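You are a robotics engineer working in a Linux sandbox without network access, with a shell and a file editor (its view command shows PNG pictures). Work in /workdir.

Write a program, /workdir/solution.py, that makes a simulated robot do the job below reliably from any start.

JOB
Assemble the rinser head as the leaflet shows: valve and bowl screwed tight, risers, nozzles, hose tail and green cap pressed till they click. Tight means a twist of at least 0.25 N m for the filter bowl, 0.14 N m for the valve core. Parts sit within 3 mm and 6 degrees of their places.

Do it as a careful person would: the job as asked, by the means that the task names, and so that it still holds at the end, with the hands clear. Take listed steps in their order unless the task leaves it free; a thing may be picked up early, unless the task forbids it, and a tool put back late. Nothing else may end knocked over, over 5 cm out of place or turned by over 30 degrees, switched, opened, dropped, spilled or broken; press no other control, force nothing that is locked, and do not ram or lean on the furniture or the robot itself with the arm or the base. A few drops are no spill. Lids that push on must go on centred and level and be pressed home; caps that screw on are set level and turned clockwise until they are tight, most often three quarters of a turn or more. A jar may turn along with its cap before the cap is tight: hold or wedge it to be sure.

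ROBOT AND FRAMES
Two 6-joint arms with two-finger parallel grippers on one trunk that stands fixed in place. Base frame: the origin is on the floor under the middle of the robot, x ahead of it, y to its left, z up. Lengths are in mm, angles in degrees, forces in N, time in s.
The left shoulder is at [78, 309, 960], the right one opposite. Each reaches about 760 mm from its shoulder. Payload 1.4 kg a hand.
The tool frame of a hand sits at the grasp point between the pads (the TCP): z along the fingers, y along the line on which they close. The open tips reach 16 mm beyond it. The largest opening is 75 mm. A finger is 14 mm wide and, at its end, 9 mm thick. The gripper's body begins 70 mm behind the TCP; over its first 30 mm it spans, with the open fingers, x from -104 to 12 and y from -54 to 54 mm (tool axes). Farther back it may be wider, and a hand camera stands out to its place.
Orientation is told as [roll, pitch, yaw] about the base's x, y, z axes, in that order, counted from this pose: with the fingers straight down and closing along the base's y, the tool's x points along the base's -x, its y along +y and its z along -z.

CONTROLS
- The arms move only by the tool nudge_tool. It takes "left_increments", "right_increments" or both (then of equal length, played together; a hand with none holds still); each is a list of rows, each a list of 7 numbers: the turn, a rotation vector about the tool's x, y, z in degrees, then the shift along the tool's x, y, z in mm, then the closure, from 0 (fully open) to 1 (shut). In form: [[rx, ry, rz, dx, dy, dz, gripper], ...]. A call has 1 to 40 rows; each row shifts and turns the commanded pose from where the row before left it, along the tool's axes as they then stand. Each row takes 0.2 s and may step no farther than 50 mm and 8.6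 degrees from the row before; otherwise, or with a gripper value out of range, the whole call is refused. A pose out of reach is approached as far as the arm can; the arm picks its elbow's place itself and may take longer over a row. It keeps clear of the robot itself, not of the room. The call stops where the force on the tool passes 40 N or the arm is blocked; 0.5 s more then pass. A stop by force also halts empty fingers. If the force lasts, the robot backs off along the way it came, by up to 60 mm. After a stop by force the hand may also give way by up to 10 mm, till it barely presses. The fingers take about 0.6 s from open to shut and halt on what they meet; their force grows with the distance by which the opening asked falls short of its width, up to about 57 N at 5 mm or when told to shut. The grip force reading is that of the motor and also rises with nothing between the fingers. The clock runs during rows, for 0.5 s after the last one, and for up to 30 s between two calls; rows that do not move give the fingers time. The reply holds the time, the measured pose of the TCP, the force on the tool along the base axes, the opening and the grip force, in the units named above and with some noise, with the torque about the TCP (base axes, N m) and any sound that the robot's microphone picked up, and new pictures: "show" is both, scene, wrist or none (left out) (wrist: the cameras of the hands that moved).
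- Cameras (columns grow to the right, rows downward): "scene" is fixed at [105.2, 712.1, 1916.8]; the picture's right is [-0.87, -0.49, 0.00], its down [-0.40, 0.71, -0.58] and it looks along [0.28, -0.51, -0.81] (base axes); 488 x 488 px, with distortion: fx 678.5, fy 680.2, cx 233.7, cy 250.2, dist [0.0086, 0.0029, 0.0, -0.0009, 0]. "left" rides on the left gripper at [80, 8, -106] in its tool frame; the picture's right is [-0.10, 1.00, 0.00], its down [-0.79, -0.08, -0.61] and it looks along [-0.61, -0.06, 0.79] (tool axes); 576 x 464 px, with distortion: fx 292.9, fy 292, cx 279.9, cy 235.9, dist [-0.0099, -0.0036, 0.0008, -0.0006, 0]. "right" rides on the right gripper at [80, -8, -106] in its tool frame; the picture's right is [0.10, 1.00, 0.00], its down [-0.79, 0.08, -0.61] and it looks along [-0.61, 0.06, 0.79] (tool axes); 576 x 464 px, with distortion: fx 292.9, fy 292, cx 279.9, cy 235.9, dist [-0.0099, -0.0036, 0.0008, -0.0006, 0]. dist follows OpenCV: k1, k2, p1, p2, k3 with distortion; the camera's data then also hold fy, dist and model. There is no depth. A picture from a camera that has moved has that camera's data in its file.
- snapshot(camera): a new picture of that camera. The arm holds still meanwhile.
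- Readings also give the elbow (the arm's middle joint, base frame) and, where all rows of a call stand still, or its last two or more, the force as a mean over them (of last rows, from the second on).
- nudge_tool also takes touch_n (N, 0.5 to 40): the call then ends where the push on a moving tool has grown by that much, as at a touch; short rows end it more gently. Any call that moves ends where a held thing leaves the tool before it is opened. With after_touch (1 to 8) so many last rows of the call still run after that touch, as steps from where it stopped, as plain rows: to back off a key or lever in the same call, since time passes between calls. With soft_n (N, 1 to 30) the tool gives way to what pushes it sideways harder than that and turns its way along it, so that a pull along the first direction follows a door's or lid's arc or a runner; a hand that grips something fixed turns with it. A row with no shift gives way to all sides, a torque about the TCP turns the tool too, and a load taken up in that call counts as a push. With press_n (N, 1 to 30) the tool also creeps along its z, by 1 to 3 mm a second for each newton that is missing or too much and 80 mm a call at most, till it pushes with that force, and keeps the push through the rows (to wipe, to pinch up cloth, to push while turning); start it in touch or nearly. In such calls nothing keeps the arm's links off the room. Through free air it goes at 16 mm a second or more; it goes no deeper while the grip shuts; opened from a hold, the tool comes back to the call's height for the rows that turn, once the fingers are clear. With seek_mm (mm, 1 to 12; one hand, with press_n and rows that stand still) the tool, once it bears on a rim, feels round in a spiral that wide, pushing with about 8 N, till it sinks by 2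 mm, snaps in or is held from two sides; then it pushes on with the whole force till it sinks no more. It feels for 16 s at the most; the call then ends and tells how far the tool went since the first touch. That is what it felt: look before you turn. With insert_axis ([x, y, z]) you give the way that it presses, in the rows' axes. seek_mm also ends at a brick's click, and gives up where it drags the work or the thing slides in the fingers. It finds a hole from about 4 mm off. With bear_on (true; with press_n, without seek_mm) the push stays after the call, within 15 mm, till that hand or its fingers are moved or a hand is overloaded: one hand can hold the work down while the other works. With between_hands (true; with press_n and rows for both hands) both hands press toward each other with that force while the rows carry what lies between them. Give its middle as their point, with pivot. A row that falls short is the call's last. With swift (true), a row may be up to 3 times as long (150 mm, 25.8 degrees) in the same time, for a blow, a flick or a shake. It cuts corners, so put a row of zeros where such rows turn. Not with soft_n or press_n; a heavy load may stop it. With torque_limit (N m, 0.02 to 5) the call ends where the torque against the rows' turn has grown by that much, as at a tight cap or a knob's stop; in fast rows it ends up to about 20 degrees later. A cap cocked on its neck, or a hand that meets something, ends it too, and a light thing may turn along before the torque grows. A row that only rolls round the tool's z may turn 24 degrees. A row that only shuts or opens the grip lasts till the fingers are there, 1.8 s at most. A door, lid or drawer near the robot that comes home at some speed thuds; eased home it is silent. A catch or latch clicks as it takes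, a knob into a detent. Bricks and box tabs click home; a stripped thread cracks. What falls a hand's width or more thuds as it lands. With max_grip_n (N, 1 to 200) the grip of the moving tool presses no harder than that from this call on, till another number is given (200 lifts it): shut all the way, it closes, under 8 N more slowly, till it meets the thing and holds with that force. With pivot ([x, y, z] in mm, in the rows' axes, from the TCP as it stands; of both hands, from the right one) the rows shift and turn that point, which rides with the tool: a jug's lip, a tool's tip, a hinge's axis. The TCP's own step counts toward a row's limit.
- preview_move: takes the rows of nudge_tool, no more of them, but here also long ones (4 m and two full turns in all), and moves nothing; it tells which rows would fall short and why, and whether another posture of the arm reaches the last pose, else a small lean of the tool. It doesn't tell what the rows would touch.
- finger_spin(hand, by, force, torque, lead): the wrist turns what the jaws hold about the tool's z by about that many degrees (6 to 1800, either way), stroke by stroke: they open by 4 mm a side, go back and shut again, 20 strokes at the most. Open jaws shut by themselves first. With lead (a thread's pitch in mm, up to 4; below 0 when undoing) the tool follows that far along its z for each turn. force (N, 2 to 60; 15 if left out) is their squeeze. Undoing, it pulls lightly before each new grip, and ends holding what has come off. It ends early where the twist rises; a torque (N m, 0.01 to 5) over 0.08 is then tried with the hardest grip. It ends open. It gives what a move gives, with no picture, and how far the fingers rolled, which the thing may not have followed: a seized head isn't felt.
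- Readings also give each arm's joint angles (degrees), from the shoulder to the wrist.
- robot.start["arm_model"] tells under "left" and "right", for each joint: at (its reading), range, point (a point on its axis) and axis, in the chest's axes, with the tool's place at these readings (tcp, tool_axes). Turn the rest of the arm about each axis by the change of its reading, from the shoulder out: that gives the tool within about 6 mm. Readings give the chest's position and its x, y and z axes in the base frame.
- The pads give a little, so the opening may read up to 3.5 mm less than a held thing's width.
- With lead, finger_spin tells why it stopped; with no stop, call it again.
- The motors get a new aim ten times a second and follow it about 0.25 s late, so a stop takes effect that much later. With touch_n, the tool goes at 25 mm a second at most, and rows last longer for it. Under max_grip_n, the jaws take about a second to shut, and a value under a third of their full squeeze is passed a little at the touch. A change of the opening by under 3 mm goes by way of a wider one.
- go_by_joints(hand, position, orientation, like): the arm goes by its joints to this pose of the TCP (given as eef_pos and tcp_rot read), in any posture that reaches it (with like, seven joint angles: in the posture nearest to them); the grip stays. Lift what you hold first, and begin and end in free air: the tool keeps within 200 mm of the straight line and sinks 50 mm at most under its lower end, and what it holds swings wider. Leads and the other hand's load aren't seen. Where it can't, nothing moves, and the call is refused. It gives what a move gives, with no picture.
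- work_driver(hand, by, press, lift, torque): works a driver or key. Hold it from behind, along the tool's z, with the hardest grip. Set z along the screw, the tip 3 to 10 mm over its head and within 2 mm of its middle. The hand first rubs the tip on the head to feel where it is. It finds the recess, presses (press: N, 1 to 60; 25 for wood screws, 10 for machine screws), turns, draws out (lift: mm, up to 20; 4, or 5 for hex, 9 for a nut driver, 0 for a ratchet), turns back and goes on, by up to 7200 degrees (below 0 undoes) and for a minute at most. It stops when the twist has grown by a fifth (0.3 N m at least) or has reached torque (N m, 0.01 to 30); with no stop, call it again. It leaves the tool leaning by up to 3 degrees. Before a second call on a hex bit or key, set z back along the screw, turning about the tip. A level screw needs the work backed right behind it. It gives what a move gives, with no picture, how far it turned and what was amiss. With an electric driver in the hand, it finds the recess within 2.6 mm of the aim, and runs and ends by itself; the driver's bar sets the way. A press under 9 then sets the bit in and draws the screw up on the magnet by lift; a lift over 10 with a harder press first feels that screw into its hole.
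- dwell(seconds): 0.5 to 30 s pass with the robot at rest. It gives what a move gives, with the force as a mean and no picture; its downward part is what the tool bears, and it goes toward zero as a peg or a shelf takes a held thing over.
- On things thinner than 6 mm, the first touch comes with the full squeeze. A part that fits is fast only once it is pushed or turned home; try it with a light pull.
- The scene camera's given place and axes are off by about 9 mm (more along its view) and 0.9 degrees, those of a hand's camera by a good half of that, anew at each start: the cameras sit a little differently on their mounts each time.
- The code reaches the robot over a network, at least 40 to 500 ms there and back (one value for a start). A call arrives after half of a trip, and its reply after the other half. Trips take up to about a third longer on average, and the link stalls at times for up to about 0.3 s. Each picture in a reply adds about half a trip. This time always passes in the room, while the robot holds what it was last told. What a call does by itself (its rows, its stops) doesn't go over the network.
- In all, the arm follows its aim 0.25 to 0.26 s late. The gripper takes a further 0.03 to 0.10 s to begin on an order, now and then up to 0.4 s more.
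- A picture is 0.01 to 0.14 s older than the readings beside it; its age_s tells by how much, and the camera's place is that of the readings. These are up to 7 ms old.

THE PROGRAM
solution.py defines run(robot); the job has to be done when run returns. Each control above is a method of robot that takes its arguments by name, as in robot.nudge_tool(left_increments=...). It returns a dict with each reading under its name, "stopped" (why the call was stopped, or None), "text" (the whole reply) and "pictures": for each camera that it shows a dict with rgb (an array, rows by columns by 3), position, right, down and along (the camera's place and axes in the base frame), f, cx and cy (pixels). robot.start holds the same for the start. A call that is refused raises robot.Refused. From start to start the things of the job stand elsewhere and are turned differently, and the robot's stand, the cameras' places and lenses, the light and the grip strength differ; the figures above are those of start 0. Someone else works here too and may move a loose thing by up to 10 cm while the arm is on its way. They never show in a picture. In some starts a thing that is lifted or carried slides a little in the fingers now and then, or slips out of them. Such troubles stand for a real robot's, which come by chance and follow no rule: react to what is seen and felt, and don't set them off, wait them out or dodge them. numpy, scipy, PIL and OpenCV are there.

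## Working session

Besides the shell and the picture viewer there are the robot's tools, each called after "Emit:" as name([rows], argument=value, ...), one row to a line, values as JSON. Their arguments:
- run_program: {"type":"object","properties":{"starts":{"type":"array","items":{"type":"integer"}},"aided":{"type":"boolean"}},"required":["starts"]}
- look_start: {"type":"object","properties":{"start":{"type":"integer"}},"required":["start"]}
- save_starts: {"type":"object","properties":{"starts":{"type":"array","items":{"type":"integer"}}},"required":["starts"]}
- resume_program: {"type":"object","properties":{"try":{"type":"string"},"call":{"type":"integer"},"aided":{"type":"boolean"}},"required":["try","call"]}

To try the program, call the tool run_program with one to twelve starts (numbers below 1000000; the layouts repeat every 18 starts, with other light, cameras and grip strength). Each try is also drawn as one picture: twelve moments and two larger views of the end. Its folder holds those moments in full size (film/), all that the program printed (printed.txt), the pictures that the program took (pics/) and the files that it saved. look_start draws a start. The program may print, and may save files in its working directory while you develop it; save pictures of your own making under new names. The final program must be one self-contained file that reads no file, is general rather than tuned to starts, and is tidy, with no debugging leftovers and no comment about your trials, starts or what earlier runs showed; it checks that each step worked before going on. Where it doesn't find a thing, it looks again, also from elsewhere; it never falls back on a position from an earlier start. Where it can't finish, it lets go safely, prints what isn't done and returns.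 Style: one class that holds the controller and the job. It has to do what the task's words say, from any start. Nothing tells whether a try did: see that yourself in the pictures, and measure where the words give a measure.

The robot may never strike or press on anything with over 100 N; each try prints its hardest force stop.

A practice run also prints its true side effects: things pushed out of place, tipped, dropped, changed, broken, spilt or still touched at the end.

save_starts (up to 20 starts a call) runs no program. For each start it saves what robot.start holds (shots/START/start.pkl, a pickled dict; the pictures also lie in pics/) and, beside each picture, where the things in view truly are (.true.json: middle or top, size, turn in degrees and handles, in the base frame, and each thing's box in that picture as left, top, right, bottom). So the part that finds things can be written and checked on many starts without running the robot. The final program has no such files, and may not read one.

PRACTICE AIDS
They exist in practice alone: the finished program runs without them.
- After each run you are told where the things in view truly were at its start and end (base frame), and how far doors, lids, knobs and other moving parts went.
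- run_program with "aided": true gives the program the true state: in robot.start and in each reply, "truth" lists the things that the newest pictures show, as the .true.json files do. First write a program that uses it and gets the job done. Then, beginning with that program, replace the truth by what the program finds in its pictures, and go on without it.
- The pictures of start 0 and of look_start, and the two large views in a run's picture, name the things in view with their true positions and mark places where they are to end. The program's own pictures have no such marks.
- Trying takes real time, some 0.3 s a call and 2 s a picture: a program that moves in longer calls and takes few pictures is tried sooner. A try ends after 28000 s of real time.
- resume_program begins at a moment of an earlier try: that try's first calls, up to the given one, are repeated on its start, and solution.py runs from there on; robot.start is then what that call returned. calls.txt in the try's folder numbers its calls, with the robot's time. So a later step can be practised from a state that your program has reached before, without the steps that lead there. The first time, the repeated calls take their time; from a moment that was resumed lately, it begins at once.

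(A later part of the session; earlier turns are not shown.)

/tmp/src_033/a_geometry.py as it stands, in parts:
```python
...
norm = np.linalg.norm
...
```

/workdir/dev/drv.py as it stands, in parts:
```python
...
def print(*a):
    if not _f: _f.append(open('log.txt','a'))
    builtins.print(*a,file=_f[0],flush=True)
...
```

Emit:
run_program(starts=[48,49,50,51,52,53,54,55,56,57,58,59])

```text
start 48: the program ran to its end; ended at 2436 s after 1520 calls; force stops 0; side effects: none; picture: runs/034_start48/film.png
truly, at the start (base frame, mm): rinser manifold middle [546.0, -124.0, 760.0], turned -180.0 degrees; bowl seal middle [477.0, 195.0, 759.0], turned -89.0 degrees; filter cartridge middle [480.0, 17.0, 770.0], turned -70.0 degrees; spray bar middle [631.0, 72.0, 753.0], turned -83.0 degrees; filter bowl middle [556.0, 182.0, 781.0], turned -174.0 degrees; hose tail middle [534.0, 397.0, 750.0], turned -6.0 degrees; valve core middle [448.0, 322.0, 769.0], turned -25.0 degrees; valve cap middle [463.0, 133.0, 759.0], turned 62.0 degrees; riser pipe middle [540.0, 9.0, 770.0], turned -175.0 degrees; riser pipe middle [508.0, 398.0, 770.0], turned 169.0 degrees; spray nozzle middle [525.0, 127.0, 762.0], turned -113.0 degrees; spray nozzle middle [364.0, 51.0, 753.0], turned 92.0 degrees; spray nozzle middle [505.0, 277.0, 762.0], turned 39.0 degrees; spray nozzle middle [458.0, 244.0, 760.0], turned 161.0 degrees; rinser parts board middle [477.0, 195.0, 753.0], turned -89.0 degrees
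truly, at the end (base frame, mm): rinser manifold middle [546.0, -124.0, 760.0], turned 180.0 degrees; bowl seal middle [478.0, -88.0, 766.0], turned -142.0 degrees; filter cartridge middle [478.0, -89.0, 794.0], turned -132.0 degrees; spray bar middle [546.0, -170.0, 813.0], turned 180.0 degrees; filter bowl middle [478.0, -89.0, 800.0], turned 84.0 degrees; hose tail middle [636.0, -89.0, 776.0], turned 16.0 degrees; valve core middle [568.0, -89.0, 776.0], turned 4.0 degrees; valve cap middle [568.0, -89.0, 798.0], turned 41.0 degrees; riser pipe middle [606.0, -170.0, 782.0], turned 165.0 degrees; riser pipe middle [486.0, -170.0, 782.0], turned 2.0 degrees; spray nozzle middle [471.0, -170.0, 831.0], turned -13.0 degrees; spray nozzle middle [621.0, -170.0, 831.0], turned 52.0 degrees; spray nozzle middle [571.0, -170.0, 831.0], turned 54.0 degrees; spray nozzle middle [521.0, -170.0, 831.0], turned 80.0 degrees; rinser parts board middle [477.0, 195.0, 753.0], turned -89.0 degrees
887 s: the nozzle slipped out of the fingers.
1192 s: the left hand met something.
1254 s: the seal sits awry in the fingers.
1283 s: the seal sits awry in the fingers.
1691 s: the bowl is tight at 0.66 N m, after 1100 degrees.
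2143 s: the core is tight at 0.43 N m, after 1268 degrees.
The rinser head is assembled, and all 8 clicks hold.

start 49: the program ran to its end; ended at 2280 s after 1193 calls; force stops 0; side effects: none; picture: runs/034_start49/film.png
truly, at the start (base frame, mm): rinser manifold middle [474.0, -157.0, 760.0], turned -11.0 degrees; bowl seal middle [490.0, 190.0, 759.0], turned -90.0 degrees; filter cartridge middle [643.0, -63.0, 770.0], turned 131.0 degrees; spray bar middle [560.0, 232.0, 762.0], turned -90.0 degrees; filter bowl middle [643.0, 200.0, 772.0], turned -130.0 degrees; hose tail middle [480.0, 396.0, 763.0], turned -7.0 degrees; valve core middle [613.0, 78.0, 760.0], turned 152.0 degrees; valve cap middle [430.0, -12.0, 750.0], turned -77.0 degrees; riser pipe middle [599.0, 1.0, 770.0], turned -22.0 degrees; riser pipe middle [495.0, -7.0, 770.0], turned 119.0 degrees; spray nozzle middle [535.0, 109.0, 762.0], turned 90.0 degrees; spray nozzle middle [473.0, 303.0, 762.0], turned -72.0 degrees; spray nozzle middle [554.0, 367.0, 753.0], turned -127.0 degrees; spray nozzle middle [610.0, 301.0, 753.0], turned -16.0 degrees; rinser parts board middle [490.0, 190.0, 753.0], turned -90.0 degrees
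truly, at the end (base frame, mm): rinser manifold middle [476.0, -159.0, 760.0], turned -11.0 degrees; bowl seal middle [536.0, -206.0, 766.0], turned 130.0 degrees; filter cartridge middle [535.0, -206.0, 794.0], turned 101.0 degrees; spray bar middle [484.0, -114.0, 813.0], turned -11.0 degrees; filter bowl middle [536.0, -206.0, 800.0], turned -130.0 degrees; hose tail middle [381.0, -176.0, 776.0], turned 170.0 degrees; valve core middle [448.0, -189.0, 776.0], turned -148.0 degrees; valve cap middle [448.0, -189.0, 798.0], turned -117.0 degrees; riser pipe middle [543.0, -125.0, 782.0], turned -84.0 degrees; riser pipe middle [425.0, -102.0, 782.0], turned 48.0 degrees; spray nozzle middle [508.0, -118.0, 831.0], turned 0.0 degrees; spray nozzle middle [410.0, -100.0, 831.0], turned 129.0 degrees; spray nozzle middle [459.0, -109.0, 831.0], turned -116.0 degrees; spray nozzle middle [557.0, -128.0, 831.0], turned 4.0 degrees; rinser parts board middle [494.0, 194.0, 753.0], turned -90.0 degrees
438 s: the nozzle does not show where it was.
1520 s: the bowl is tight at 0.53 N m, after 1096 degrees.
2022 s: the core is tight at 0.42 N m, after 1276 degrees.
The rinser head is assembled, and all 8 clicks hold.

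start 50: the program ran to its end; ended at 1973 s after 1047 calls; force stops 0; side effects: none; picture: runs/034_start50/film.png
truly, at the start (base frame, mm): rinser manifold middle [554.0, -306.0, 760.0], turned -126.0 degrees; bowl seal middle [490.0, 90.0, 759.0], turned -90.0 degrees; filter cartridge middle [547.0, -117.0, 770.0], turned 32.0 degrees; spray bar middle [507.0, 313.0, 753.0], turned 3.0 degrees; filter bowl middle [409.0, -115.0, 772.0], turned -137.0 degrees; hose tail middle [373.0, 56.0, 763.0], turned -56.0 degrees; valve core middle [562.0, 8.0, 769.0], turned 100.0 degrees; valve cap middle [610.0, 109.0, 750.0], turned 128.0 degrees; riser pipe middle [377.0, 322.0, 770.0], turned 67.0 degrees; riser pipe middle [524.0, 203.0, 779.0], turned 120.0 degrees; spray nozzle middle [444.0, 62.0, 762.0], turned 15.0 degrees; spray nozzle middle [655.0, -45.0, 749.0], turned 92.0 degrees; spray nozzle middle [448.0, 187.0, 762.0], turned -130.0 degrees; spray nozzle middle [605.0, 165.0, 753.0], turned 126.0 degrees; rinser parts board middle [490.0, 90.0, 753.0], turned -90.0 degrees
truly, at the end (base frame, mm): rinser manifold middle [554.0, -306.0, 760.0], turned -126.0 degrees; bowl seal middle [485.0, -340.0, 766.0], turned -149.0 degrees; filter cartridge middle [486.0, -341.0, 794.0], turned -53.0 degrees; spray bar middle [591.0, -334.0, 813.0], turned -126.0 degrees; filter bowl middle [486.0, -340.0, 800.0], turned -128.0 degrees; hose tail middle [579.0, -213.0, 776.0], turned -36.0 degrees; valve core middle [539.0, -268.0, 776.0], turned 9.0 degrees; valve cap middle [539.0, -268.0, 798.0], turned -73.0 degrees; riser pipe middle [556.0, -382.0, 782.0], turned 84.0 degrees; riser pipe middle [627.0, -285.0, 782.0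], turned 13.0 degrees; spray nozzle middle [635.0, -273.0, 831.0], turned 156.0 degrees; spray nozzle middle [576.0, -354.0, 831.0], turned -20.0 degrees; spray nozzle middle [547.0, -394.0, 831.0], turned -112.0 degrees; spray nozzle middle [606.0, -314.0, 831.0], turned 65.0 degrees
1398 s: the bowl is tight at 0.56 N m, after 1096 degrees.
1776 s: the core is tight at 0.43 N m, after 1268 degrees.
The rinser head is assembled, and all 8 clicks hold.

start 51: the program ran to its end; ended at 2414 s after 1438 calls; force stops 0; side effects: none; picture: runs/034_start51/film.png
truly, at the start (base frame, mm): rinser manifold middle [478.0, -149.0, 760.0], turned 85.0 degrees; bowl seal middle [465.0, 213.0, 759.0], turned -92.0 degrees; filter cartridge middle [570.0, 348.0, 779.0], turned -73.0 degrees; spray bar middle [638.0, 1.0, 753.0], turned -85.0 degrees; filter bowl middle [505.0, 19.0, 764.0], turned -7.0 degrees; hose tail middle [541.0, 252.0, 772.0], turned 129.0 degrees; valve core middle [542.0, 189.0, 769.0], turned 113.0 degrees; valve cap middle [427.0, 78.0, 759.0], turned -115.0 degrees; riser pipe middle [515.0, 294.0, 779.0], turned -81.0 degrees; riser pipe middle [624.0, 219.0, 770.0], turned -97.0 degrees; spray nozzle middle [448.0, 292.0, 762.0], turned -35.0 degrees; spray nozzle middle [613.0, 237.0, 751.0], turned -157.0 degrees; spray nozzle middle [343.0, 371.0, 749.0], turned -89.0 degrees; spray nozzle middle [445.0, 183.0, 760.0], turned 122.0 degrees; rinser parts board middle [467.0, 212.0, 753.0], turned -96.0 degrees
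truly, at the end (base frame, mm): rinser manifold middle [477.0, -149.0, 760.0], turned 85.0 degrees; bowl seal middle [517.0, -84.0, 766.0], turned 88.0 degrees; filter cartridge middle [517.0, -84.0, 794.0], turned -98.0 degrees; spray bar middle [432.0, -145.0, 813.0], turned 85.0 degrees; filter bowl middle [518.0, -84.0, 800.0], turned 5.0 degrees; hose tail middle [504.0, -242.0, 776.0], turned -43.0 degrees; valve core middle [510.0, -174.0, 776.0], turned 121.0 degrees; valve cap middle [510.0, -174.0, 798.0], turned -124.0 degrees; riser pipe middle [426.0, -205.0, 782.0], turned 55.0 degrees; riser pipe middle [436.0, -85.0, 782.0], turned 33.0 degrees; spray nozzle middle [425.0, -219.0, 831.0], turned 111.0 degrees; spray nozzle middle [434.0, -120.0, 832.0], turned -24.0 degrees; spray nozzle middle [429.0, -170.0, 831.0], turned 6.0 degrees; spray nozzle middle [438.0, -70.0, 831.0], turned -35.0 degrees; rinser parts board middle [468.0, 213.0, 753.0], turned -96.0 degrees
320 s: the right hand met something.
795 s: the right hand's fingers met something.
1900 s: the bowl is tight at 0.56 N m, after 1088 degrees.
2220 s: the core is tight at 0.52 N m, after 1272 degrees.
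The rinser head is assembled, and all 8 clicks hold.

start 52: the program ran to its end; ended at 1823 s after 1032 calls; force stops 0; side effects: none; picture: runs/034_start52/film.png
truly, at the start (base frame, mm): rinser manifold middle [516.0, -320.0, 760.0], turned -94.0 degrees; bowl seal middle [513.0, 56.0, 759.0], turned -94.0 degrees; filter cartridge middle [524.0, -134.0, 770.0], turned 49.0 degrees; spray bar middle [585.0, 93.0, 762.0], turned -94.0 degrees; filter bowl middle [683.0, 124.0, 772.0], turned 87.0 degrees; hose tail middle [530.0, 183.0, 772.0], turned 115.0 degrees; valve core middle [621.0, -134.0, 760.0], turned -12.0 degrees; valve cap middle [671.0, 28.0, 750.0], turned -65.0 degrees; riser pipe middle [435.0, 281.0, 770.0], turned 134.0 degrees; riser pipe middle [504.0, 293.0, 770.0], turned 127.0 degrees; spray nozzle middle [572.0, -75.0, 762.0], turned 92.0 degrees; spray nozzle middle [481.0, -53.0, 762.0], turned 134.0 degrees; spray nozzle middle [491.0, 253.0, 753.0], turned 132.0 degrees; spray nozzle middle [645.0, -214.0, 753.0], turned -92.0 degrees; rinser parts board middle [513.0, 56.0, 753.0], turned -94.0 degrees
truly, at the end (base frame, mm): rinser manifold middle [516.0, -320.0, 760.0], turned -94.0 degrees; bowl seal middle [477.0, -386.0, 766.0], turned 124.0 degrees; filter cartridge middle [477.0, -386.0, 794.0], turned -131.0 degrees; spray bar middle [562.0, -323.0, 813.0], turned 86.0 degrees; filter bowl middle [477.0, -386.0, 800.0], turned 117.0 degrees; hose tail middle [487.0, -228.0, 776.0], turned -153.0 degrees; valve core middle [483.0, -296.0, 776.0], turned 20.0 degrees; valve cap middle [483.0, -296.0, 799.0], turned 26.0 degrees; riser pipe middle [566.0, -263.0, 782.0], turned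 -72.0 degrees; riser pipe middle [558.0, -383.0, 782.0], turned 176.0 degrees; spray nozzle middle [557.0, -398.0, 831.0], turned 121.0 degrees; spray nozzle middle [567.0, -248.0, 831.0], turned 145.0 degrees; spray nozzle middle [560.0, -348.0, 831.0], turned 145.0 degrees; spray nozzle middle [563.0, -298.0, 831.0], turned -81.0 degrees
1295 s: the bowl is tight at 0.58 N m, after 1096 degrees.
1599 s: the core is tight at 0.53 N m, after 1276 degrees.
The rinser head is assembled, and all 8 clicks hold.

start 53: the program ran to its end; ended at 1945 s after 1064 calls; force stops 0; side effects: none; picture: runs/034_start53/film.png
truly, at the start (base frame, mm): rinser manifold middle [523.0, -156.0, 760.0], turned -150.0 degrees; bowl seal middle [490.0, 190.0, 759.0], turned -90.0 degrees; filter cartridge middle [448.0, 394.0, 754.0], turned 177.0 degrees; spray bar middle [549.0, 279.0, 762.0], turned -87.0 degrees; filter bowl middle [632.0, 273.0, 772.0], turned 65.0 degrees; hose tail middle [374.0, 157.0, 763.0], turned -171.0 degrees; valve core middle [557.0, 100.0, 769.0], turned -125.0 degrees; valve cap middle [528.0, 11.0, 750.0], turned 56.0 degrees; riser pipe middle [445.0, 108.0, 779.0], turned 95.0 degrees; riser pipe middle [623.0, 23.0, 770.0], turned -87.0 degrees; spray nozzle middle [484.0, 408.0, 753.0], turned 2.0 degrees; spray nozzle middle [371.0, 81.0, 753.0], turned 25.0 degrees; spray nozzle middle [457.0, 239.0, 762.0], turned -86.0 degrees; spray nozzle middle [409.0, 28.0, 753.0], turned -74.0 degrees; rinser parts board middle [490.0, 190.0, 753.0], turned -90.0 degrees
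truly, at the end (base frame, mm): rinser manifold middle [522.0, -156.0, 760.0], turned -150.0 degrees; bowl seal middle [446.0, -160.0, 766.0], turned -127.0 degrees; filter cartridge middle [446.0, -160.0, 794.0], turned 173.0 degrees; spray bar middle [545.0, -195.0, 813.0], turned 30.0 degrees; filter bowl middle [446.0, -159.0, 800.0], turned 46.0 degrees; hose tail middle [583.0, -81.0, 776.0], turned -170.0 degrees; valve core middle [524.0, -115.0, 776.0], turned -175.0 degrees; valve cap middle [524.0, -115.0, 798.0], turned -103.0 degrees; riser pipe middle [597.0, -166.0, 782.0], turned 33.0 degrees; riser pipe middle [493.0, -226.0, 782.0], turned -88.0 degrees; spray nozzle middle [524.0, -208.0, 831.0], turned -148.0 degrees; spray nozzle middle [480.0, -232.0, 831.0], turned -155.0 degrees; spray nozzle middle [567.0, -183.0, 831.0], turned -75.0 degrees; spray nozzle middle [610.0, -158.0, 831.0], turned -103.0 degrees; rinser parts board middle [489.0, 190.0, 753.0], turned -90.0 degrees
762 s: the seal sits awry in the fingers.
1243 s: the bowl is tight at 0.59 N m, after 1096 degrees.
1312 s: the core slipped out of the fingers.
1417 s: the core slipped out of the fingers.
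1802 s: the core is tight at 0.50 N m, after 1280 degrees.
The rinser head is assembled, and all 8 clicks hold.

start 54: the program ran to its end; ended at 1808 s after 1049 calls; force stops 0; side effects: none; picture: runs/034_start54/film.png
truly, at the start (base frame, mm): rinser manifold middle [489.0, -247.0, 760.0], turned 141.0 degrees; bowl seal middle [490.0, 140.0, 759.0], turned -90.0 degrees; filter cartridge middle [517.0, 373.0, 770.0], turned 96.0 degrees; spray bar middle [560.0, 182.0, 762.0], turned -90.0 degrees; filter bowl middle [645.0, -52.0, 772.0], turned 45.0 degrees; hose tail middle [454.0, 352.0, 763.0], turned 88.0 degrees; valve core middle [564.0, 11.0, 769.0], turned 35.0 degrees; valve cap middle [648.0, 102.0, 750.0], turned 176.0 degrees; riser pipe middle [566.0, 58.0, 779.0], turned -80.0 degrees; riser pipe middle [442.0, -35.0, 770.0], turned -158.0 degrees; spray nozzle middle [441.0, 73.0, 762.0], turned -9.0 degrees; spray nozzle middle [613.0, 185.0, 753.0], turned -125.0 degrees; spray nozzle middle [473.0, -81.0, 753.0], turned -157.0 degrees; spray nozzle middle [380.0, -82.0, 753.0], turned -130.0 degrees; rinser parts board middle [490.0, 140.0, 753.0], turned -90.0 degrees
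truly, at the end (base frame, mm): rinser manifold middle [488.0, -247.0, 760.0], turned 141.0 degrees; bowl seal middle [457.0, -178.0, 766.0], turned 129.0 degrees; filter cartridge middle [457.0, -178.0, 794.0], turned 72.0 degrees; spray bar middle [459.0, -284.0, 813.0], turned -39.0 degrees; filter bowl middle [457.0, -178.0, 800.0], turned 1.0 degrees; hose tail middle [580.0, -276.0, 776.0], turned -1.0 degrees; valve core middle [527.0, -234.0, 776.0], turned 64.0 degrees; valve cap middle [527.0, -234.0, 798.0], turned 166.0 degrees; riser pipe middle [413.0, -246.0, 782.0], turned -79.0 degrees; spray nozzle middle [479.0, -299.0, 831.0], turned 79.0 degrees; spray nozzle middle [440.0, -268.0, 831.0], turned -176.0 degrees; spray nozzle middle [401.0, -237.0, 831.0], turned -147.0 degrees; spray nozzle middle [518.0, -331.0, 831.0], turned -178.0 degrees
1228 s: the bowl is tight at 0.69 N m, after 1096 degrees.
1586 s: the core is tight at 0.46 N m, after 1264 degrees.
The rinser head is assembled, and all 8 clicks hold.

start 55: the program ran to its end; ended at 2156 s after 1189 calls; force stops 0; side effects: none; picture: runs/034_start55/film.png
truly, at the start (base frame, mm): rinser manifold middle [510.0, -194.0, 760.0], turned 88.0 degrees; bowl seal middle [490.0, 240.0, 759.0], turned -90.0 degrees; filter cartridge middle [592.0, 138.0, 779.0], turned 121.0 degrees; spray bar middle [547.0, 400.0, 761.0], turned -75.0 degrees; filter bowl middle [551.0, 14.0, 772.0], turned 75.0 degrees; hose tail middle [381.0, -108.0, 763.0], turned 23.0 degrees; valve core middle [624.0, 46.0, 760.0], turned 124.0 degrees; valve cap middle [451.0, 70.0, 750.0], turned 125.0 degrees; riser pipe middle [450.0, 336.0, 779.0], turned 5.0 degrees;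 riser pipe middle [629.0, 217.0, 770.0], turned -128.0 degrees; spray nozzle middle [482.0, 405.0, 753.0], turned -110.0 degrees; spray nozzle middle [642.0, 99.0, 753.0], turned -89.0 degrees; spray nozzle middle [486.0, 196.0, 762.0], turned -46.0 degrees; spray nozzle middle [361.0, 200.0, 749.0], turned 81.0 degrees; rinser parts board middle [490.0, 240.0, 753.0], turned -90.0 degrees; leaflet middle [784.0, 132.0, 873.0], turned -85.0 degrees
truly, at the end (base frame, mm): rinser manifold middle [510.0, -194.0, 760.0], turned 88.0 degrees; bowl seal middle [547.0, -127.0, 766.0], turned 103.0 degrees; filter cartridge middle [547.0, -127.0, 794.0], turned -108.0 degrees; spray bar middle [464.0, -192.0, 813.0], turned 88.0 degrees; filter bowl middle [547.0, -127.0, 800.0], turned -136.0 degrees; hose tail middle [541.0, -285.0, 776.0], turned -44.0 degrees; valve core middle [544.0, -217.0, 776.0], turned 161.0 degrees; valve cap middle [544.0, -217.0, 798.0], turned 101.0 degrees; riser pipe middle [461.0, -252.0, 782.0], turned 172.0 degrees; riser pipe middle [466.0, -132.0, 782.0], turned 152.0 degrees; spray nozzle middle [467.0, -117.0, 831.0], turned 80.0 degrees; spray nozzle middle [465.0, -167.0, 831.0], turned -7.0 degrees; spray nozzle middle [461.0, -267.0, 831.0], turned -94.0 degrees; spray nozzle middle [463.0, -217.0, 831.0], turned -85.0 degrees; rinser parts board middle [490.0, 240.0, 753.0], turned -90.0 degrees
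1558 s: the bowl is tight at 0.66 N m, after 1092 degrees.
1974 s: the core is tight at 0.46 N m, after 1284 degrees.
The rinser head is assembled, and all 8 clicks hold.

start 56: the program ran to its end; ended at 2025 s after 1061 calls; force stops 0; side effects: none; picture: runs/034_start56/film.png
truly, at the start (base frame, mm): rinser manifold middle [503.0, -102.0, 760.0], turned -174.0 degrees; bowl seal middle [490.0, 240.0, 759.0], turned -90.0 degrees; filter cartridge middle [571.0, 313.0, 779.0], turned 156.0 degrees; spray bar middle [644.0, 336.0, 753.0], turned -95.0 degrees; filter bowl middle [641.0, 103.0, 772.0], turned 60.0 degrees; hose tail middle [586.0, 39.0, 763.0], turned -155.0 degrees; valve core middle [541.0, 482.0, 753.0], turned -2.0 degrees; valve cap middle [512.0, 68.0, 750.0], turned -106.0 degrees; riser pipe middle [370.0, 197.0, 770.0], turned 117.0 degrees; riser pipe middle [455.0, 430.0, 748.0], turned 3.0 degrees; spray nozzle middle [447.0, 208.0, 762.0], turned 174.0 degrees; spray nozzle middle [370.0, 113.0, 753.0], turned -114.0 degrees; spray nozzle middle [462.0, 28.0, 753.0], turned -54.0 degrees; spray nozzle middle [383.0, 70.0, 753.0], turned 107.0 degrees; rinser parts board middle [490.0, 240.0, 753.0], turned -90.0 degrees
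truly, at the end (base frame, mm): rinser manifold middle [503.0, -102.0, 760.0], turned -174.0 degrees; bowl seal middle [432.0, -74.0, 766.0], turned 32.0 degrees; filter cartridge middle [431.0, -74.0, 794.0], turned 114.0 degrees; spray bar middle [508.0, -148.0, 813.0], turned -174.0 degrees; filter bowl middle [432.0, -74.0, 800.0], turned -21.0 degrees; hose tail middle [589.0, -58.0, 776.0], turned 165.0 degrees; valve core middle [521.0, -65.0, 776.0], turned 126.0 degrees; valve cap middle [521.0, -65.0, 798.0], turned -114.0 degrees; riser pipe middle [567.0, -142.0, 782.0], turned 15.0 degrees; riser pipe middle [448.0, -154.0, 782.0], turned 141.0 degrees; spray nozzle middle [483.0, -151.0, 831.0], turned -40.0 degrees; spray nozzle middle [433.0, -156.0, 831.0], turned 64.0 degrees; spray nozzle middle [533.0, -145.0, 831.0], turned -85.0 degrees; spray nozzle middle [583.0, -140.0, 831.0], turned 68.0 degrees; rinser parts board middle [490.0, 240.0, 753.0], turned -90.0 degrees
369 s: the left hand's fingers met something.
403 s: the left hand's fingers met something.
1362 s: the bowl is tight at 0.60 N m, after 1096 degrees.
1750 s: the core is tight at 0.54 N m, after 1268 degrees.
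1777 s: the fingers missed the cap.
The rinser head is assembled, and all 8 clicks hold.

start 57: the program ran to its end; ended at 1721 s after 1029 calls; force stops 0; side effects: none; picture: runs/034_start57/film.png
truly, at the start (base frame, mm): rinser manifold middle [432.0, -364.0, 760.0], turned -101.0 degrees; bowl seal middle [490.0, 90.0, 759.0], turned -90.0 degrees; filter cartridge middle [587.0, -228.0, 770.0], turned -119.0 degrees; spray bar middle [664.0, 156.0, 753.0], turned 88.0 degrees; filter bowl middle [564.0, 49.0, 781.0], turned -113.0 degrees; hose tail middle [607.0, -83.0, 763.0], turned -56.0 degrees; valve core middle [399.0, -79.0, 760.0], turned -143.0 degrees; valve cap middle [439.0, -152.0, 750.0], turned -104.0 degrees; riser pipe middle [496.0, 288.0, 770.0], turned 14.0 degrees; riser pipe middle [626.0, -30.0, 770.0], turned 156.0 degrees; spray nozzle middle [415.0, 305.0, 753.0], turned -73.0 degrees; spray nozzle middle [475.0, -78.0, 753.0], turned -114.0 degrees; spray nozzle middle [407.0, 263.0, 753.0], turned 14.0 degrees; spray nozzle middle [533.0, 172.0, 762.0], turned -5.0 degrees; rinser parts board middle [490.0, 90.0, 753.0], turned -90.0 degrees
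truly, at the end (base frame, mm): rinser manifold middle [431.0, -364.0, 760.0], turned -101.0 degrees; bowl seal middle [383.0, -423.0, 766.0], turned 33.0 degrees; filter cartridge middle [383.0, -423.0, 794.0], turned 40.0 degrees; spray bar middle [476.0, -373.0, 813.0], turned 79.0 degrees; filter bowl middle [384.0, -423.0, 800.0], turned -84.0 degrees; hose tail middle [415.0, -269.0, 776.0], turned -5.0 degrees; valve core middle [401.0, -335.0, 776.0], turned 26.0 degrees; valve cap middle [401.0, -335.0, 798.0], turned -54.0 degrees; riser pipe middle [465.0, -432.0, 782.0], turned -74.0 degrees; riser pipe middle [488.0, -314.0, 782.0], turned 160.0 degrees; spray nozzle middle [471.0, -398.0, 831.0], turned 38.0 degrees; spray nozzle middle [490.0, -300.0, 831.0], turned 142.0 degrees; spray nozzle middle [461.0, -447.0, 831.0], turned -65.0 degrees; spray nozzle middle [481.0, -349.0, 831.0], turned -1.0 degrees
307 s: the bar slipped out of the fingers.
1307 s: the bowl is tight at 0.56 N m, after 1096 degrees.
1562 s: the core is tight at 0.42 N m, after 1268 degrees.
The rinser head is assembled, and all 8 clicks hold.

start 58: the program ran to its end; ended at 1567 s after 964 calls; force stops 0; side effects: none; picture: runs/034_start58/film.png
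truly, at the start (base frame, mm): rinser manifold middle [496.0, -275.0, 760.0], turned -92.0 degrees; bowl seal middle [490.0, 90.0, 759.0], turned -90.0 degrees; filter cartridge middle [469.0, -84.0, 770.0], turned -96.0 degrees; spray bar middle [560.0, 132.0, 762.0], turned -90.0 degrees; filter bowl middle [579.0, -20.0, 781.0], turned -145.0 degrees; hose tail middle [380.0, -210.0, 763.0], turned 102.0 degrees; valve core middle [609.0, -178.0, 760.0], turned 126.0 degrees; valve cap middle [507.0, -25.0, 759.0], turned 172.0 degrees; riser pipe middle [372.0, -41.0, 770.0], turned 176.0 degrees; riser pipe middle [471.0, 301.0, 770.0], turned 100.0 degrees; spray nozzle middle [522.0, 221.0, 762.0], turned 124.0 degrees; spray nozzle middle [605.0, 81.0, 753.0], turned 69.0 degrees; spray nozzle middle [444.0, -10.0, 762.0], turned -29.0 degrees; spray nozzle middle [473.0, 265.0, 753.0], turned -172.0 degrees; rinser parts board middle [490.0, 90.0, 753.0], turned -90.0 degrees
truly, at the end (base frame, mm): rinser manifold middle [497.0, -275.0, 760.0], turned -92.0 degrees; bowl seal middle [459.0, -342.0, 766.0], turned 58.0 degrees; filter cartridge middle [460.0, -342.0, 794.0], turned -127.0 degrees; spray bar middle [543.0, -277.0, 813.0], turned -92.0 degrees; filter bowl middle [460.0, -342.0, 800.0], turned 44.0 degrees; hose tail middle [465.0, -184.0, 776.0], turned 144.0 degrees; valve core middle [463.0, -252.0, 776.0], turned -132.0 degrees; valve cap middle [463.0, -252.0, 798.0], turned -17.0 degrees; riser pipe middle [541.0, -337.0, 782.0], turned -28.0 degrees; spray nozzle middle [544.0, -252.0, 831.0], turned -157.0 degrees; spray nozzle middle [540.0, -352.0, 831.0], turned -54.0 degrees; spray nozzle middle [545.0, -202.0, 831.0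], turned -118.0 degrees; spray nozzle middle [542.0, -302.0, 831.0], turned -51.0 degrees
768 s: the seal sits awry in the fingers.
1188 s: the bowl is tight at 0.83 N m, after 1100 degrees.
1454 s: the core is tight at 0.40 N m, after 1268 degrees.
The rinser head is assembled, and all 8 clicks hold.

start 59: the program ran to its end; ended at 2398 s after 1142 calls; force stops 0; side effects: none; picture: runs/034_start59/film.png
truly, at the start (base frame, mm): rinser manifold middle [530.0, -190.0, 760.0], turned -13.0 degrees; bowl seal middle [490.0, 140.0, 759.0], turned -90.0 degrees; filter cartridge middle [500.0, 384.0, 770.0], turned -148.0 degrees; spray bar middle [560.0, 182.0, 762.0], turned -90.0 degrees; filter bowl middle [622.0, 7.0, 776.0], turned 66.0 degrees; hose tail middle [613.0, -60.0, 763.0], turned -126.0 degrees; valve core middle [453.0, 195.0, 769.0], turned 167.0 degrees; valve cap middle [399.0, 313.0, 750.0], turned -177.0 degrees; riser pipe middle [649.0, 154.0, 770.0], turned -44.0 degrees; riser pipe middle [526.0, -40.0, 770.0], turned 142.0 degrees; spray nozzle middle [580.0, 308.0, 753.0], turned -6.0 degrees; spray nozzle middle [455.0, 316.0, 749.0], turned 0.0 degrees; spray nozzle middle [458.0, -6.0, 762.0], turned -51.0 degrees; spray nozzle middle [518.0, 320.0, 753.0], turned -170.0 degrees; rinser parts board middle [490.0, 140.0, 753.0], turned -90.0 degrees
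truly, at the end (base frame, mm): rinser manifold middle [534.0, -197.0, 760.0], turned -9.0 degrees; bowl seal middle [596.0, -243.0, 766.0], turned 41.0 degrees; filter cartridge middle [595.0, -243.0, 794.0], turned 155.0 degrees; spray bar middle [541.0, -152.0, 813.0], turned 171.0 degrees; filter bowl middle [595.0, -243.0, 800.0], turned 92.0 degrees; hose tail middle [440.0, -217.0, 776.0], turned 80.0 degrees; valve core middle [507.0, -228.0, 776.0], turned -12.0 degrees; valve cap middle [507.0, -228.0, 798.0], turned 144.0 degrees; riser pipe middle [601.0, -162.0, 782.0], turned 38.0 degrees; riser pipe middle [482.0, -142.0, 782.0], turned -164.0 degrees; spray nozzle middle [517.0, -148.0, 831.0], turned -103.0 degrees; spray nozzle middle [566.0, -156.0, 831.0], turned -81.0 degrees; spray nozzle middle [467.0, -140.0, 831.0], turned 11.0 degrees; spray nozzle middle [615.0, -164.0, 831.0], turned 120.0 degrees
344 s: the bar slipped out of the fingers.
1066 s: the seal sits awry in the fingers.
1434 s: the manifold is not where it was.
1718 s: the bowl is tight at 0.58 N m, after 1100 degrees.
2139 s: the core is tight at 0.43 N m, after 1284 degrees.
The rinser head is assembled, and all 8 clicks hold.
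```

```bash
cd /workdir; ls runs/034_start48; cp solution.py /tmp/solution_034.py; cp -r src /tmp/src_034; cat runs/034_start48/printed.txt; ls runs/034_start48/film
```

```text
calls.txt
film
film.png
pics
printed.txt
solution.py
887 s: the nozzle slipped out of the fingers.
1192 s: the left hand met something.
1254 s: the seal sits awry in the fingers.
1283 s: the seal sits awry in the fingers.
1691 s: the bowl is tight at 0.66 N m, after 1100 degrees.
2143 s: the core is tight at 0.43 N m, after 1268 degrees.
The rinser head is assembled, and all 8 clicks hold.
00_0s.png
01_46s.png
02_130s.png
03_252s.png
04_390s.png
05_593s.png
06_816s.png
07_1006s.png
08_1241s.png
09_1697s.png
10_2086s.png
11_2436s.png
```

View /workdir/runs/034_start48/film.png

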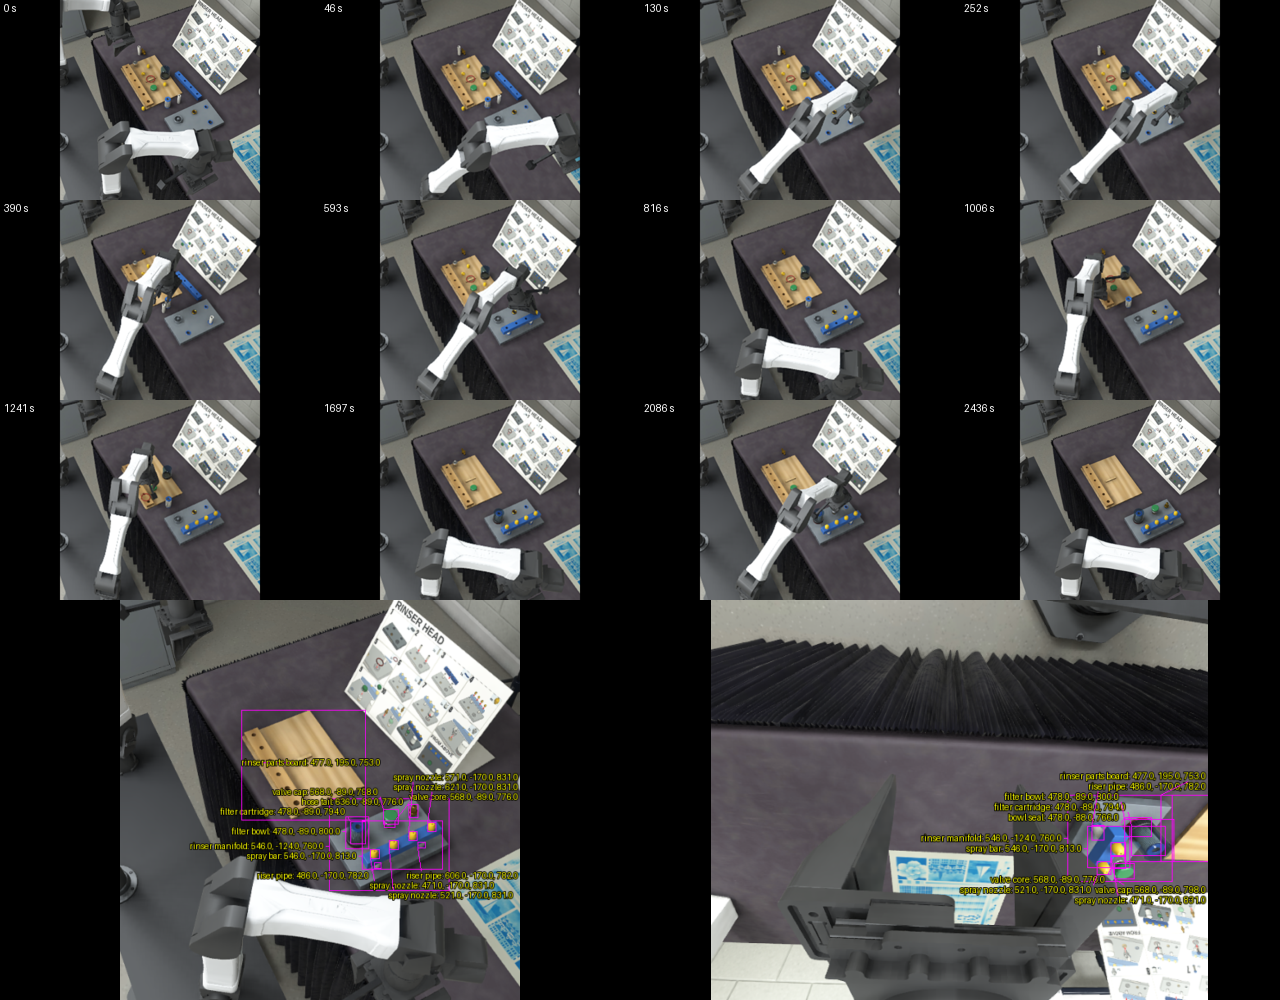

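```bash
cd /workdir; export OMP_NUM_THREADS=1; cat > dev/ends.py <<'EOF'
"""usage: ends.py FILE  -- FILE holds lines 'start N: <truly at the end text>'"""
import re, sys, numpy as np
SEATS = {"riser pipe": [(60,46,782),(-60,46,782)], "spray bar": [(0,46,813)], "spray nozzle": [(x,46,831) for x in (-75,-25,25,75)],
         "bowl seal": [(68,-35,766)], "filter cartridge": [(68,-35,794)], "filter bowl": [(68,-35,800)], "valve core": [(-22,-35,776)],
         "valve cap": [(-22,-35,798)], "hose tail": [(-90,-35,776)]}
for line in open(sys.argv[1]):
    if not line.strip(): continue
    name, text = line.split(":", 1)
    things = [(m[0].strip(), np.array(eval(m[1])), float(m[2])) for m in re.findall(r"([a-z ]+) middle (\[[^\]]*\]), turned (-?[\d.]+)", text)]
    man = [t for t in things if t[0] == "rinser manifold"][0]
    a = np.radians(man[2]); R = np.array([[np.cos(a), -np.sin(a)], [np.sin(a), np.cos(a)]])
    worst, n, wz = 0, 0, 0
    for k, p, turn in things:
        if k not in SEATS: continue
        q = np.r_[R.T @ (p[:2] - man[1][:2]), p[2]]
        d = min((q - np.array(s) for s in SEATS[k]), key=np.linalg.norm)
        worst = max(worst, np.linalg.norm(d)); wz = max(wz, abs(d[2])); n += 1
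    print(name, "parts listed", n, "worst distance %.1f" % worst, "worst height %.0f" % wz)
EOF
cat > /tmp/ends_034.txt <<'EOF'
48: rinser manifold middle [546.0, -124.0, 760.0], turned 180.0 degrees; bowl seal middle [478.0, -88.0, 766.0], turned -142.0 degrees; filter cartridge middle [478.0, -89.0, 794.0], turned -132.0 degrees; spray bar middle [546.0, -170.0, 813.0], turned 180.0 degrees; filter bowl middle [478.0, -89.0, 800.0], turned 84.0 degrees; hose tail middle [636.0, -89.0, 776.0], turned 16.0 degrees; valve core middle [568.0, -89.0, 776.0], turned 4.0 degrees; valve cap middle [568.0, -89.0, 798.0], turned 41.0 degrees; riser pipe middle [606.0, -170.0, 782.0], turned 165.0 degrees; riser pipe middle [486.0, -170.0, 782.0], turned 2.0 degrees; spray nozzle middle [471.0, -170.0, 831.0], turned -13.0 degrees; spray nozzle middle [621.0, -170.0, 831.0], turned 52.0 degrees; spray nozzle middle [571.0, -170.0, 831.0], turned 54.0 degrees; spray nozzle middle [521.0, -170.0, 831.0], turned 80.0 degrees
49: rinser manifold middle [476.0, -159.0, 760.0], turned -11.0 degrees; bowl seal middle [536.0, -206.0, 766.0], turned 130.0 degrees; filter cartridge middle [535.0, -206.0, 794.0], turned 101.0 degrees; spray bar middle [484.0, -114.0, 813.0], turned -11.0 degrees; filter bowl middle [536.0, -206.0, 800.0], turned -130.0 degrees; hose tail middle [381.0, -176.0, 776.0], turned 170.0 degrees; valve core middle [448.0, -189.0, 776.0], turned -148.0 degrees; valve cap middle [448.0, -189.0, 798.0], turned -117.0 degrees; riser pipe middle [543.0, -125.0, 782.0], turned -84.0 degrees; riser pipe middle [425.0, -102.0, 782.0], turned 48.0 degrees; spray nozzle middle [508.0, -118.0, 831.0], turned 0.0 degrees; spray nozzle middle [410.0, -100.0, 831.0], turned 129.0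 degrees; spray nozzle middle [459.0, -109.0, 831.0], turned -116.0 degrees; spray nozzle middle [557.0, -128.0, 831.0], turned 4.0 degrees
50: rinser manifold middle [554.0, -306.0, 760.0], turned -126.0 degrees; bowl seal middle [485.0, -340.0, 766.0], turned -149.0 degrees; filter cartridge middle [486.0, -341.0, 794.0], turned -53.0 degrees; spray bar middle [591.0, -334.0, 813.0], turned -126.0 degrees; filter bowl middle [486.0, -340.0, 800.0], turned -128.0 degrees; hose tail middle [579.0, -213.0, 776.0], turned -36.0 degrees; valve core middle [539.0, -268.0, 776.0], turned 9.0 degrees; valve cap middle [539.0, -268.0, 798.0], turned -73.0 degrees; riser pipe middle [556.0, -382.0, 782.0], turned 84.0 degrees; riser pipe middle [627.0, -285.0, 782.0], turned 13.0 degrees; spray nozzle middle [635.0, -273.0, 831.0], turned 156.0 degrees; spray nozzle middle [576.0, -354.0, 831.0], turned -20.0 degrees; spray nozzle middle [547.0, -394.0, 831.0], turned -112.0 degrees; spray nozzle middle [606.0, -314.0, 831.0], turned 65.0 degrees
51: rinser manifold middle [477.0, -149.0, 760.0], turned 85.0 degrees; bowl seal middle [517.0, -84.0, 766.0], turned 88.0 degrees; filter cartridge middle [517.0, -84.0, 794.0], turned -98.0 degrees; spray bar middle [432.0, -145.0, 813.0], turned 85.0 degrees; filter bowl middle [518.0, -84.0, 800.0], turned 5.0 degrees; hose tail middle [504.0, -242.0, 776.0], turned -43.0 degrees; valve core middle [510.0, -174.0, 776.0], turned 121.0 degrees; valve cap middle [510.0, -174.0, 798.0], turned -124.0 degrees; riser pipe middle [426.0, -205.0, 782.0], turned 55.0 degrees; riser pipe middle [436.0, -85.0, 782.0], turned 33.0 degrees; spray nozzle middle [425.0, -219.0, 831.0], turned 111.0 degrees; spray nozzle middle [434.0, -120.0, 832.0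], turned -24.0 degrees; spray nozzle middle [429.0, -170.0, 831.0], turned 6.0 degrees; spray nozzle middle [438.0, -70.0, 831.0], turned -35.0 degrees
52: rinser manifold middle [516.0, -320.0, 760.0], turned -94.0 degrees; bowl seal middle [477.0, -386.0, 766.0], turned 124.0 degrees; filter cartridge middle [477.0, -386.0, 794.0], turned -131.0 degrees; spray bar middle [562.0, -323.0, 813.0], turned 86.0 degrees; filter bowl middle [477.0, -386.0, 800.0], turned 117.0 degrees; hose tail middle [487.0, -228.0, 776.0], turned -153.0 degrees; valve core middle [483.0, -296.0, 776.0], turned 20.0 degrees; valve cap middle [483.0, -296.0, 799.0], turned 26.0 degrees; riser pipe middle [566.0, -263.0, 782.0], turned -72.0 degrees; riser pipe middle [558.0, -383.0, 782.0], turned 176.0 degrees; spray nozzle middle [557.0, -398.0, 831.0], turned 121.0 degrees; spray nozzle middle [567.0, -248.0, 831.0], turned 145.0 degrees; spray nozzle middle [560.0, -348.0, 831.0], turned 145.0 degrees; spray nozzle middle [563.0, -298.0, 831.0], turned -81.0 degrees
53: rinser manifold middle [522.0, -156.0, 760.0], turned -150.0 degrees; bowl seal middle [446.0, -160.0, 766.0], turned -127.0 degrees; filter cartridge middle [446.0, -160.0, 794.0], turned 173.0 degrees; spray bar middle [545.0, -195.0, 813.0], turned 30.0 degrees; filter bowl middle [446.0, -159.0, 800.0], turned 46.0 degrees; hose tail middle [583.0, -81.0, 776.0], turned -170.0 degrees; valve core middle [524.0, -115.0, 776.0], turned -175.0 degrees; valve cap middle [524.0, -115.0, 798.0], turned -103.0 degrees; riser pipe middle [597.0, -166.0, 782.0], turned 33.0 degrees; riser pipe middle [493.0, -226.0, 782.0], turned -88.0 degrees; spray nozzle middle [524.0, -208.0, 831.0], turned -148.0 degrees; spray nozzle middle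 [480.0, -232.0, 831.0], turned -155.0 degrees; spray nozzle middle [567.0, -183.0, 831.0], turned -75.0 degrees; spray nozzle middle [610.0, -158.0, 831.0], turned -103.0 degrees
54: rinser manifold middle [488.0, -247.0, 760.0], turned 141.0 degrees; bowl seal middle [457.0, -178.0, 766.0], turned 129.0 degrees; filter cartridge middle [457.0, -178.0, 794.0], turned 72.0 degrees; spray bar middle [459.0, -284.0, 813.0], turned -39.0 degrees; filter bowl middle [457.0, -178.0, 800.0], turned 1.0 degrees; hose tail middle [580.0, -276.0, 776.0], turned -1.0 degrees; valve core middle [527.0, -234.0, 776.0], turned 64.0 degrees; valve cap middle [527.0, -234.0, 798.0], turned 166.0 degrees; riser pipe middle [413.0, -246.0, 782.0], turned -79.0 degrees; spray nozzle middle [479.0, -299.0, 831.0], turned 79.0 degrees; spray nozzle middle [440.0, -268.0, 831.0], turned -176.0 degrees; spray nozzle middle [401.0, -237.0, 831.0], turned -147.0 degrees; spray nozzle middle [518.0, -331.0, 831.0], turned -178.0 degrees
55: rinser manifold middle [510.0, -194.0, 760.0], turned 88.0 degrees; bowl seal middle [547.0, -127.0, 766.0], turned 103.0 degrees; filter cartridge middle [547.0, -127.0, 794.0], turned -108.0 degrees; spray bar middle [464.0, -192.0, 813.0], turned 88.0 degrees; filter bowl middle [547.0, -127.0, 800.0], turned -136.0 degrees; hose tail middle [541.0, -285.0, 776.0], turned -44.0 degrees; valve core middle [544.0, -217.0, 776.0], turned 161.0 degrees; valve cap middle [544.0, -217.0, 798.0], turned 101.0 degrees; riser pipe middle [461.0, -252.0, 782.0], turned 172.0 degrees; riser pipe middle [466.0, -132.0, 782.0], turned 152.0 degrees; spray nozzle middle [467.0, -117.0, 831.0], turned 80.0 degrees; spray nozzle middle [465.0, -167.0, 831.0], turned -7.0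 degrees; spray nozzle middle [461.0, -267.0, 831.0], turned -94.0 degrees; spray nozzle middle [463.0, -217.0, 831.0], turned -85.0 degrees
56: rinser manifold middle [503.0, -102.0, 760.0], turned -174.0 degrees; bowl seal middle [432.0, -74.0, 766.0], turned 32.0 degrees; filter cartridge middle [431.0, -74.0, 794.0], turned 114.0 degrees; spray bar middle [508.0, -148.0, 813.0], turned -174.0 degrees; filter bowl middle [432.0, -74.0, 800.0], turned -21.0 degrees; hose tail middle [589.0, -58.0, 776.0], turned 165.0 degrees; valve core middle [521.0, -65.0, 776.0], turned 126.0 degrees; valve cap middle [521.0, -65.0, 798.0], turned -114.0 degrees; riser pipe middle [567.0, -142.0, 782.0], turned 15.0 degrees; riser pipe middle [448.0, -154.0, 782.0], turned 141.0 degrees; spray nozzle middle [483.0, -151.0, 831.0], turned -40.0 degrees; spray nozzle middle [433.0, -156.0, 831.0], turned 64.0 degrees; spray nozzle middle [533.0, -145.0, 831.0], turned -85.0 degrees; spray nozzle middle [583.0, -140.0, 831.0], turned 68.0 degrees
57: rinser manifold middle [431.0, -364.0, 760.0], turned -101.0 degrees; bowl seal middle [383.0, -423.0, 766.0], turned 33.0 degrees; filter cartridge middle [383.0, -423.0, 794.0], turned 40.0 degrees; spray bar middle [476.0, -373.0, 813.0], turned 79.0 degrees; filter bowl middle [384.0, -423.0, 800.0], turned -84.0 degrees; hose tail middle [415.0, -269.0, 776.0], turned -5.0 degrees; valve core middle [401.0, -335.0, 776.0], turned 26.0 degrees; valve cap middle [401.0, -335.0, 798.0], turned -54.0 degrees; riser pipe middle [465.0, -432.0, 782.0], turned -74.0 degrees; riser pipe middle [488.0, -314.0, 782.0], turned 160.0 degrees; spray nozzle middle [471.0, -398.0, 831.0], turned 38.0 degrees; spray nozzle middle [490.0, -300.0, 831.0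], turned 142.0 degrees; spray nozzle middle [461.0, -447.0, 831.0], turned -65.0 degrees; spray nozzle middle [481.0, -349.0, 831.0], turned -1.0 degrees
58: rinser manifold middle [497.0, -275.0, 760.0], turned -92.0 degrees; bowl seal middle [459.0, -342.0, 766.0], turned 58.0 degrees; filter cartridge middle [460.0, -342.0, 794.0], turned -127.0 degrees; spray bar middle [543.0, -277.0, 813.0], turned -92.0 degrees; filter bowl middle [460.0, -342.0, 800.0], turned 44.0 degrees; hose tail middle [465.0, -184.0, 776.0], turned 144.0 degrees; valve core middle [463.0, -252.0, 776.0], turned -132.0 degrees; valve cap middle [463.0, -252.0, 798.0], turned -17.0 degrees; riser pipe middle [541.0, -337.0, 782.0], turned -28.0 degrees; spray nozzle middle [544.0, -252.0, 831.0], turned -157.0 degrees; spray nozzle middle [540.0, -352.0, 831.0], turned -54.0 degrees; spray nozzle middle [545.0, -202.0, 831.0], turned -118.0 degrees; spray nozzle middle [542.0, -302.0, 831.0], turned -51.0 degrees
59: rinser manifold middle [534.0, -197.0, 760.0], turned -9.0 degrees; bowl seal middle [596.0, -243.0, 766.0], turned 41.0 degrees; filter cartridge middle [595.0, -243.0, 794.0], turned 155.0 degrees; spray bar middle [541.0, -152.0, 813.0], turned 171.0 degrees; filter bowl middle [595.0, -243.0, 800.0], turned 92.0 degrees; hose tail middle [440.0, -217.0, 776.0], turned 80.0 degrees; valve core middle [507.0, -228.0, 776.0], turned -12.0 degrees; valve cap middle [507.0, -228.0, 798.0], turned 144.0 degrees; riser pipe middle [601.0, -162.0, 782.0], turned 38.0 degrees; riser pipe middle [482.0, -142.0, 782.0], turned -164.0 degrees; spray nozzle middle [517.0, -148.0, 831.0], turned -103.0 degrees; spray nozzle middle [566.0, -156.0, 831.0], turned -81.0 degrees; spray nozzle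 middle [467.0, -140.0, 831.0], turned 11.0 degrees; spray nozzle middle [615.0, -164.0, 831.0], turned 120.0 degrees
EOF
python3 dev/ends.py /tmp/ends_034.txt
cat > dev/endsheet.py <<'EOF'
import sys, glob, cv2, numpy as np
tiles = []
for d in sorted(glob.glob("runs/%s_start*" % sys.argv[1])):
    f = sorted(glob.glob(d + "/film/*.png"))[-1]
    im = cv2.imread(f)
    h, w = im.shape[:2]
    im = cv2.resize(im[int(.12*h):int(.88*h), int(.2*w):int(.96*w)], (470, 470), interpolation=cv2.INTER_CUBIC)
    cv2.putText(im, d.split("_")[-1], (5, 20), 0, .7, (0, 255, 255), 2)
    tiles.append(im)
while len(tiles) % 4: tiles.append(np.zeros_like(tiles[0]))
cv2.imwrite("v/ends.png", np.vstack([np.hstack(tiles[i:i+4]) for i in range(0, len(tiles), 4)]))
EOF
python3 dev/endsheet.py 034; head -20 runs/034_start48/calls.txt | cut -c1-220; grep -c . runs/034_start48/calls.txt
```

```text
48 parts listed 13 worst distance 1.0 worst height 0
49 parts listed 13 worst distance 1.5 worst height 0
50 parts listed 13 worst distance 1.2 worst height 0
51 parts listed 13 worst distance 1.2 worst height 1
52 parts listed 13 worst distance 1.1 worst height 1
53 parts listed 13 worst distance 1.3 worst height 0
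54 parts listed 12 worst distance 1.5 worst height 0
55 parts listed 13 worst distance 1.0 worst height 0
56 parts listed 13 worst distance 0.8 worst height 0
57 parts listed 13 worst distance 1.3 worst height 0
58 parts listed 12 worst distance 0.7 worst height 0
59 parts listed 13 worst distance 1.2 worst height 0
1 2.2 s nudge_tool
2 3.0 s go_by_joints
3 4.7 s nudge_tool
4 5.5 s go_by_joints
5 7.1 s nudge_tool
6 7.9 s go_by_joints
7 8.7 s nudge_tool
8 11.0 s nudge_tool
9 11.8 s go_by_joints
10 12.6 s nudge_tool
11 16.5 s nudge_tool
12 17.3 s go_by_joints
13 18.1 s nudge_tool
14 20.4 s nudge_tool
15 21.2 s go_by_joints
16 22.0 s nudge_tool
17 25.3 s nudge_tool
18 26.1 s go_by_joints
19 26.9 s nudge_tool
20 29.0 s nudge_tool
1520
```

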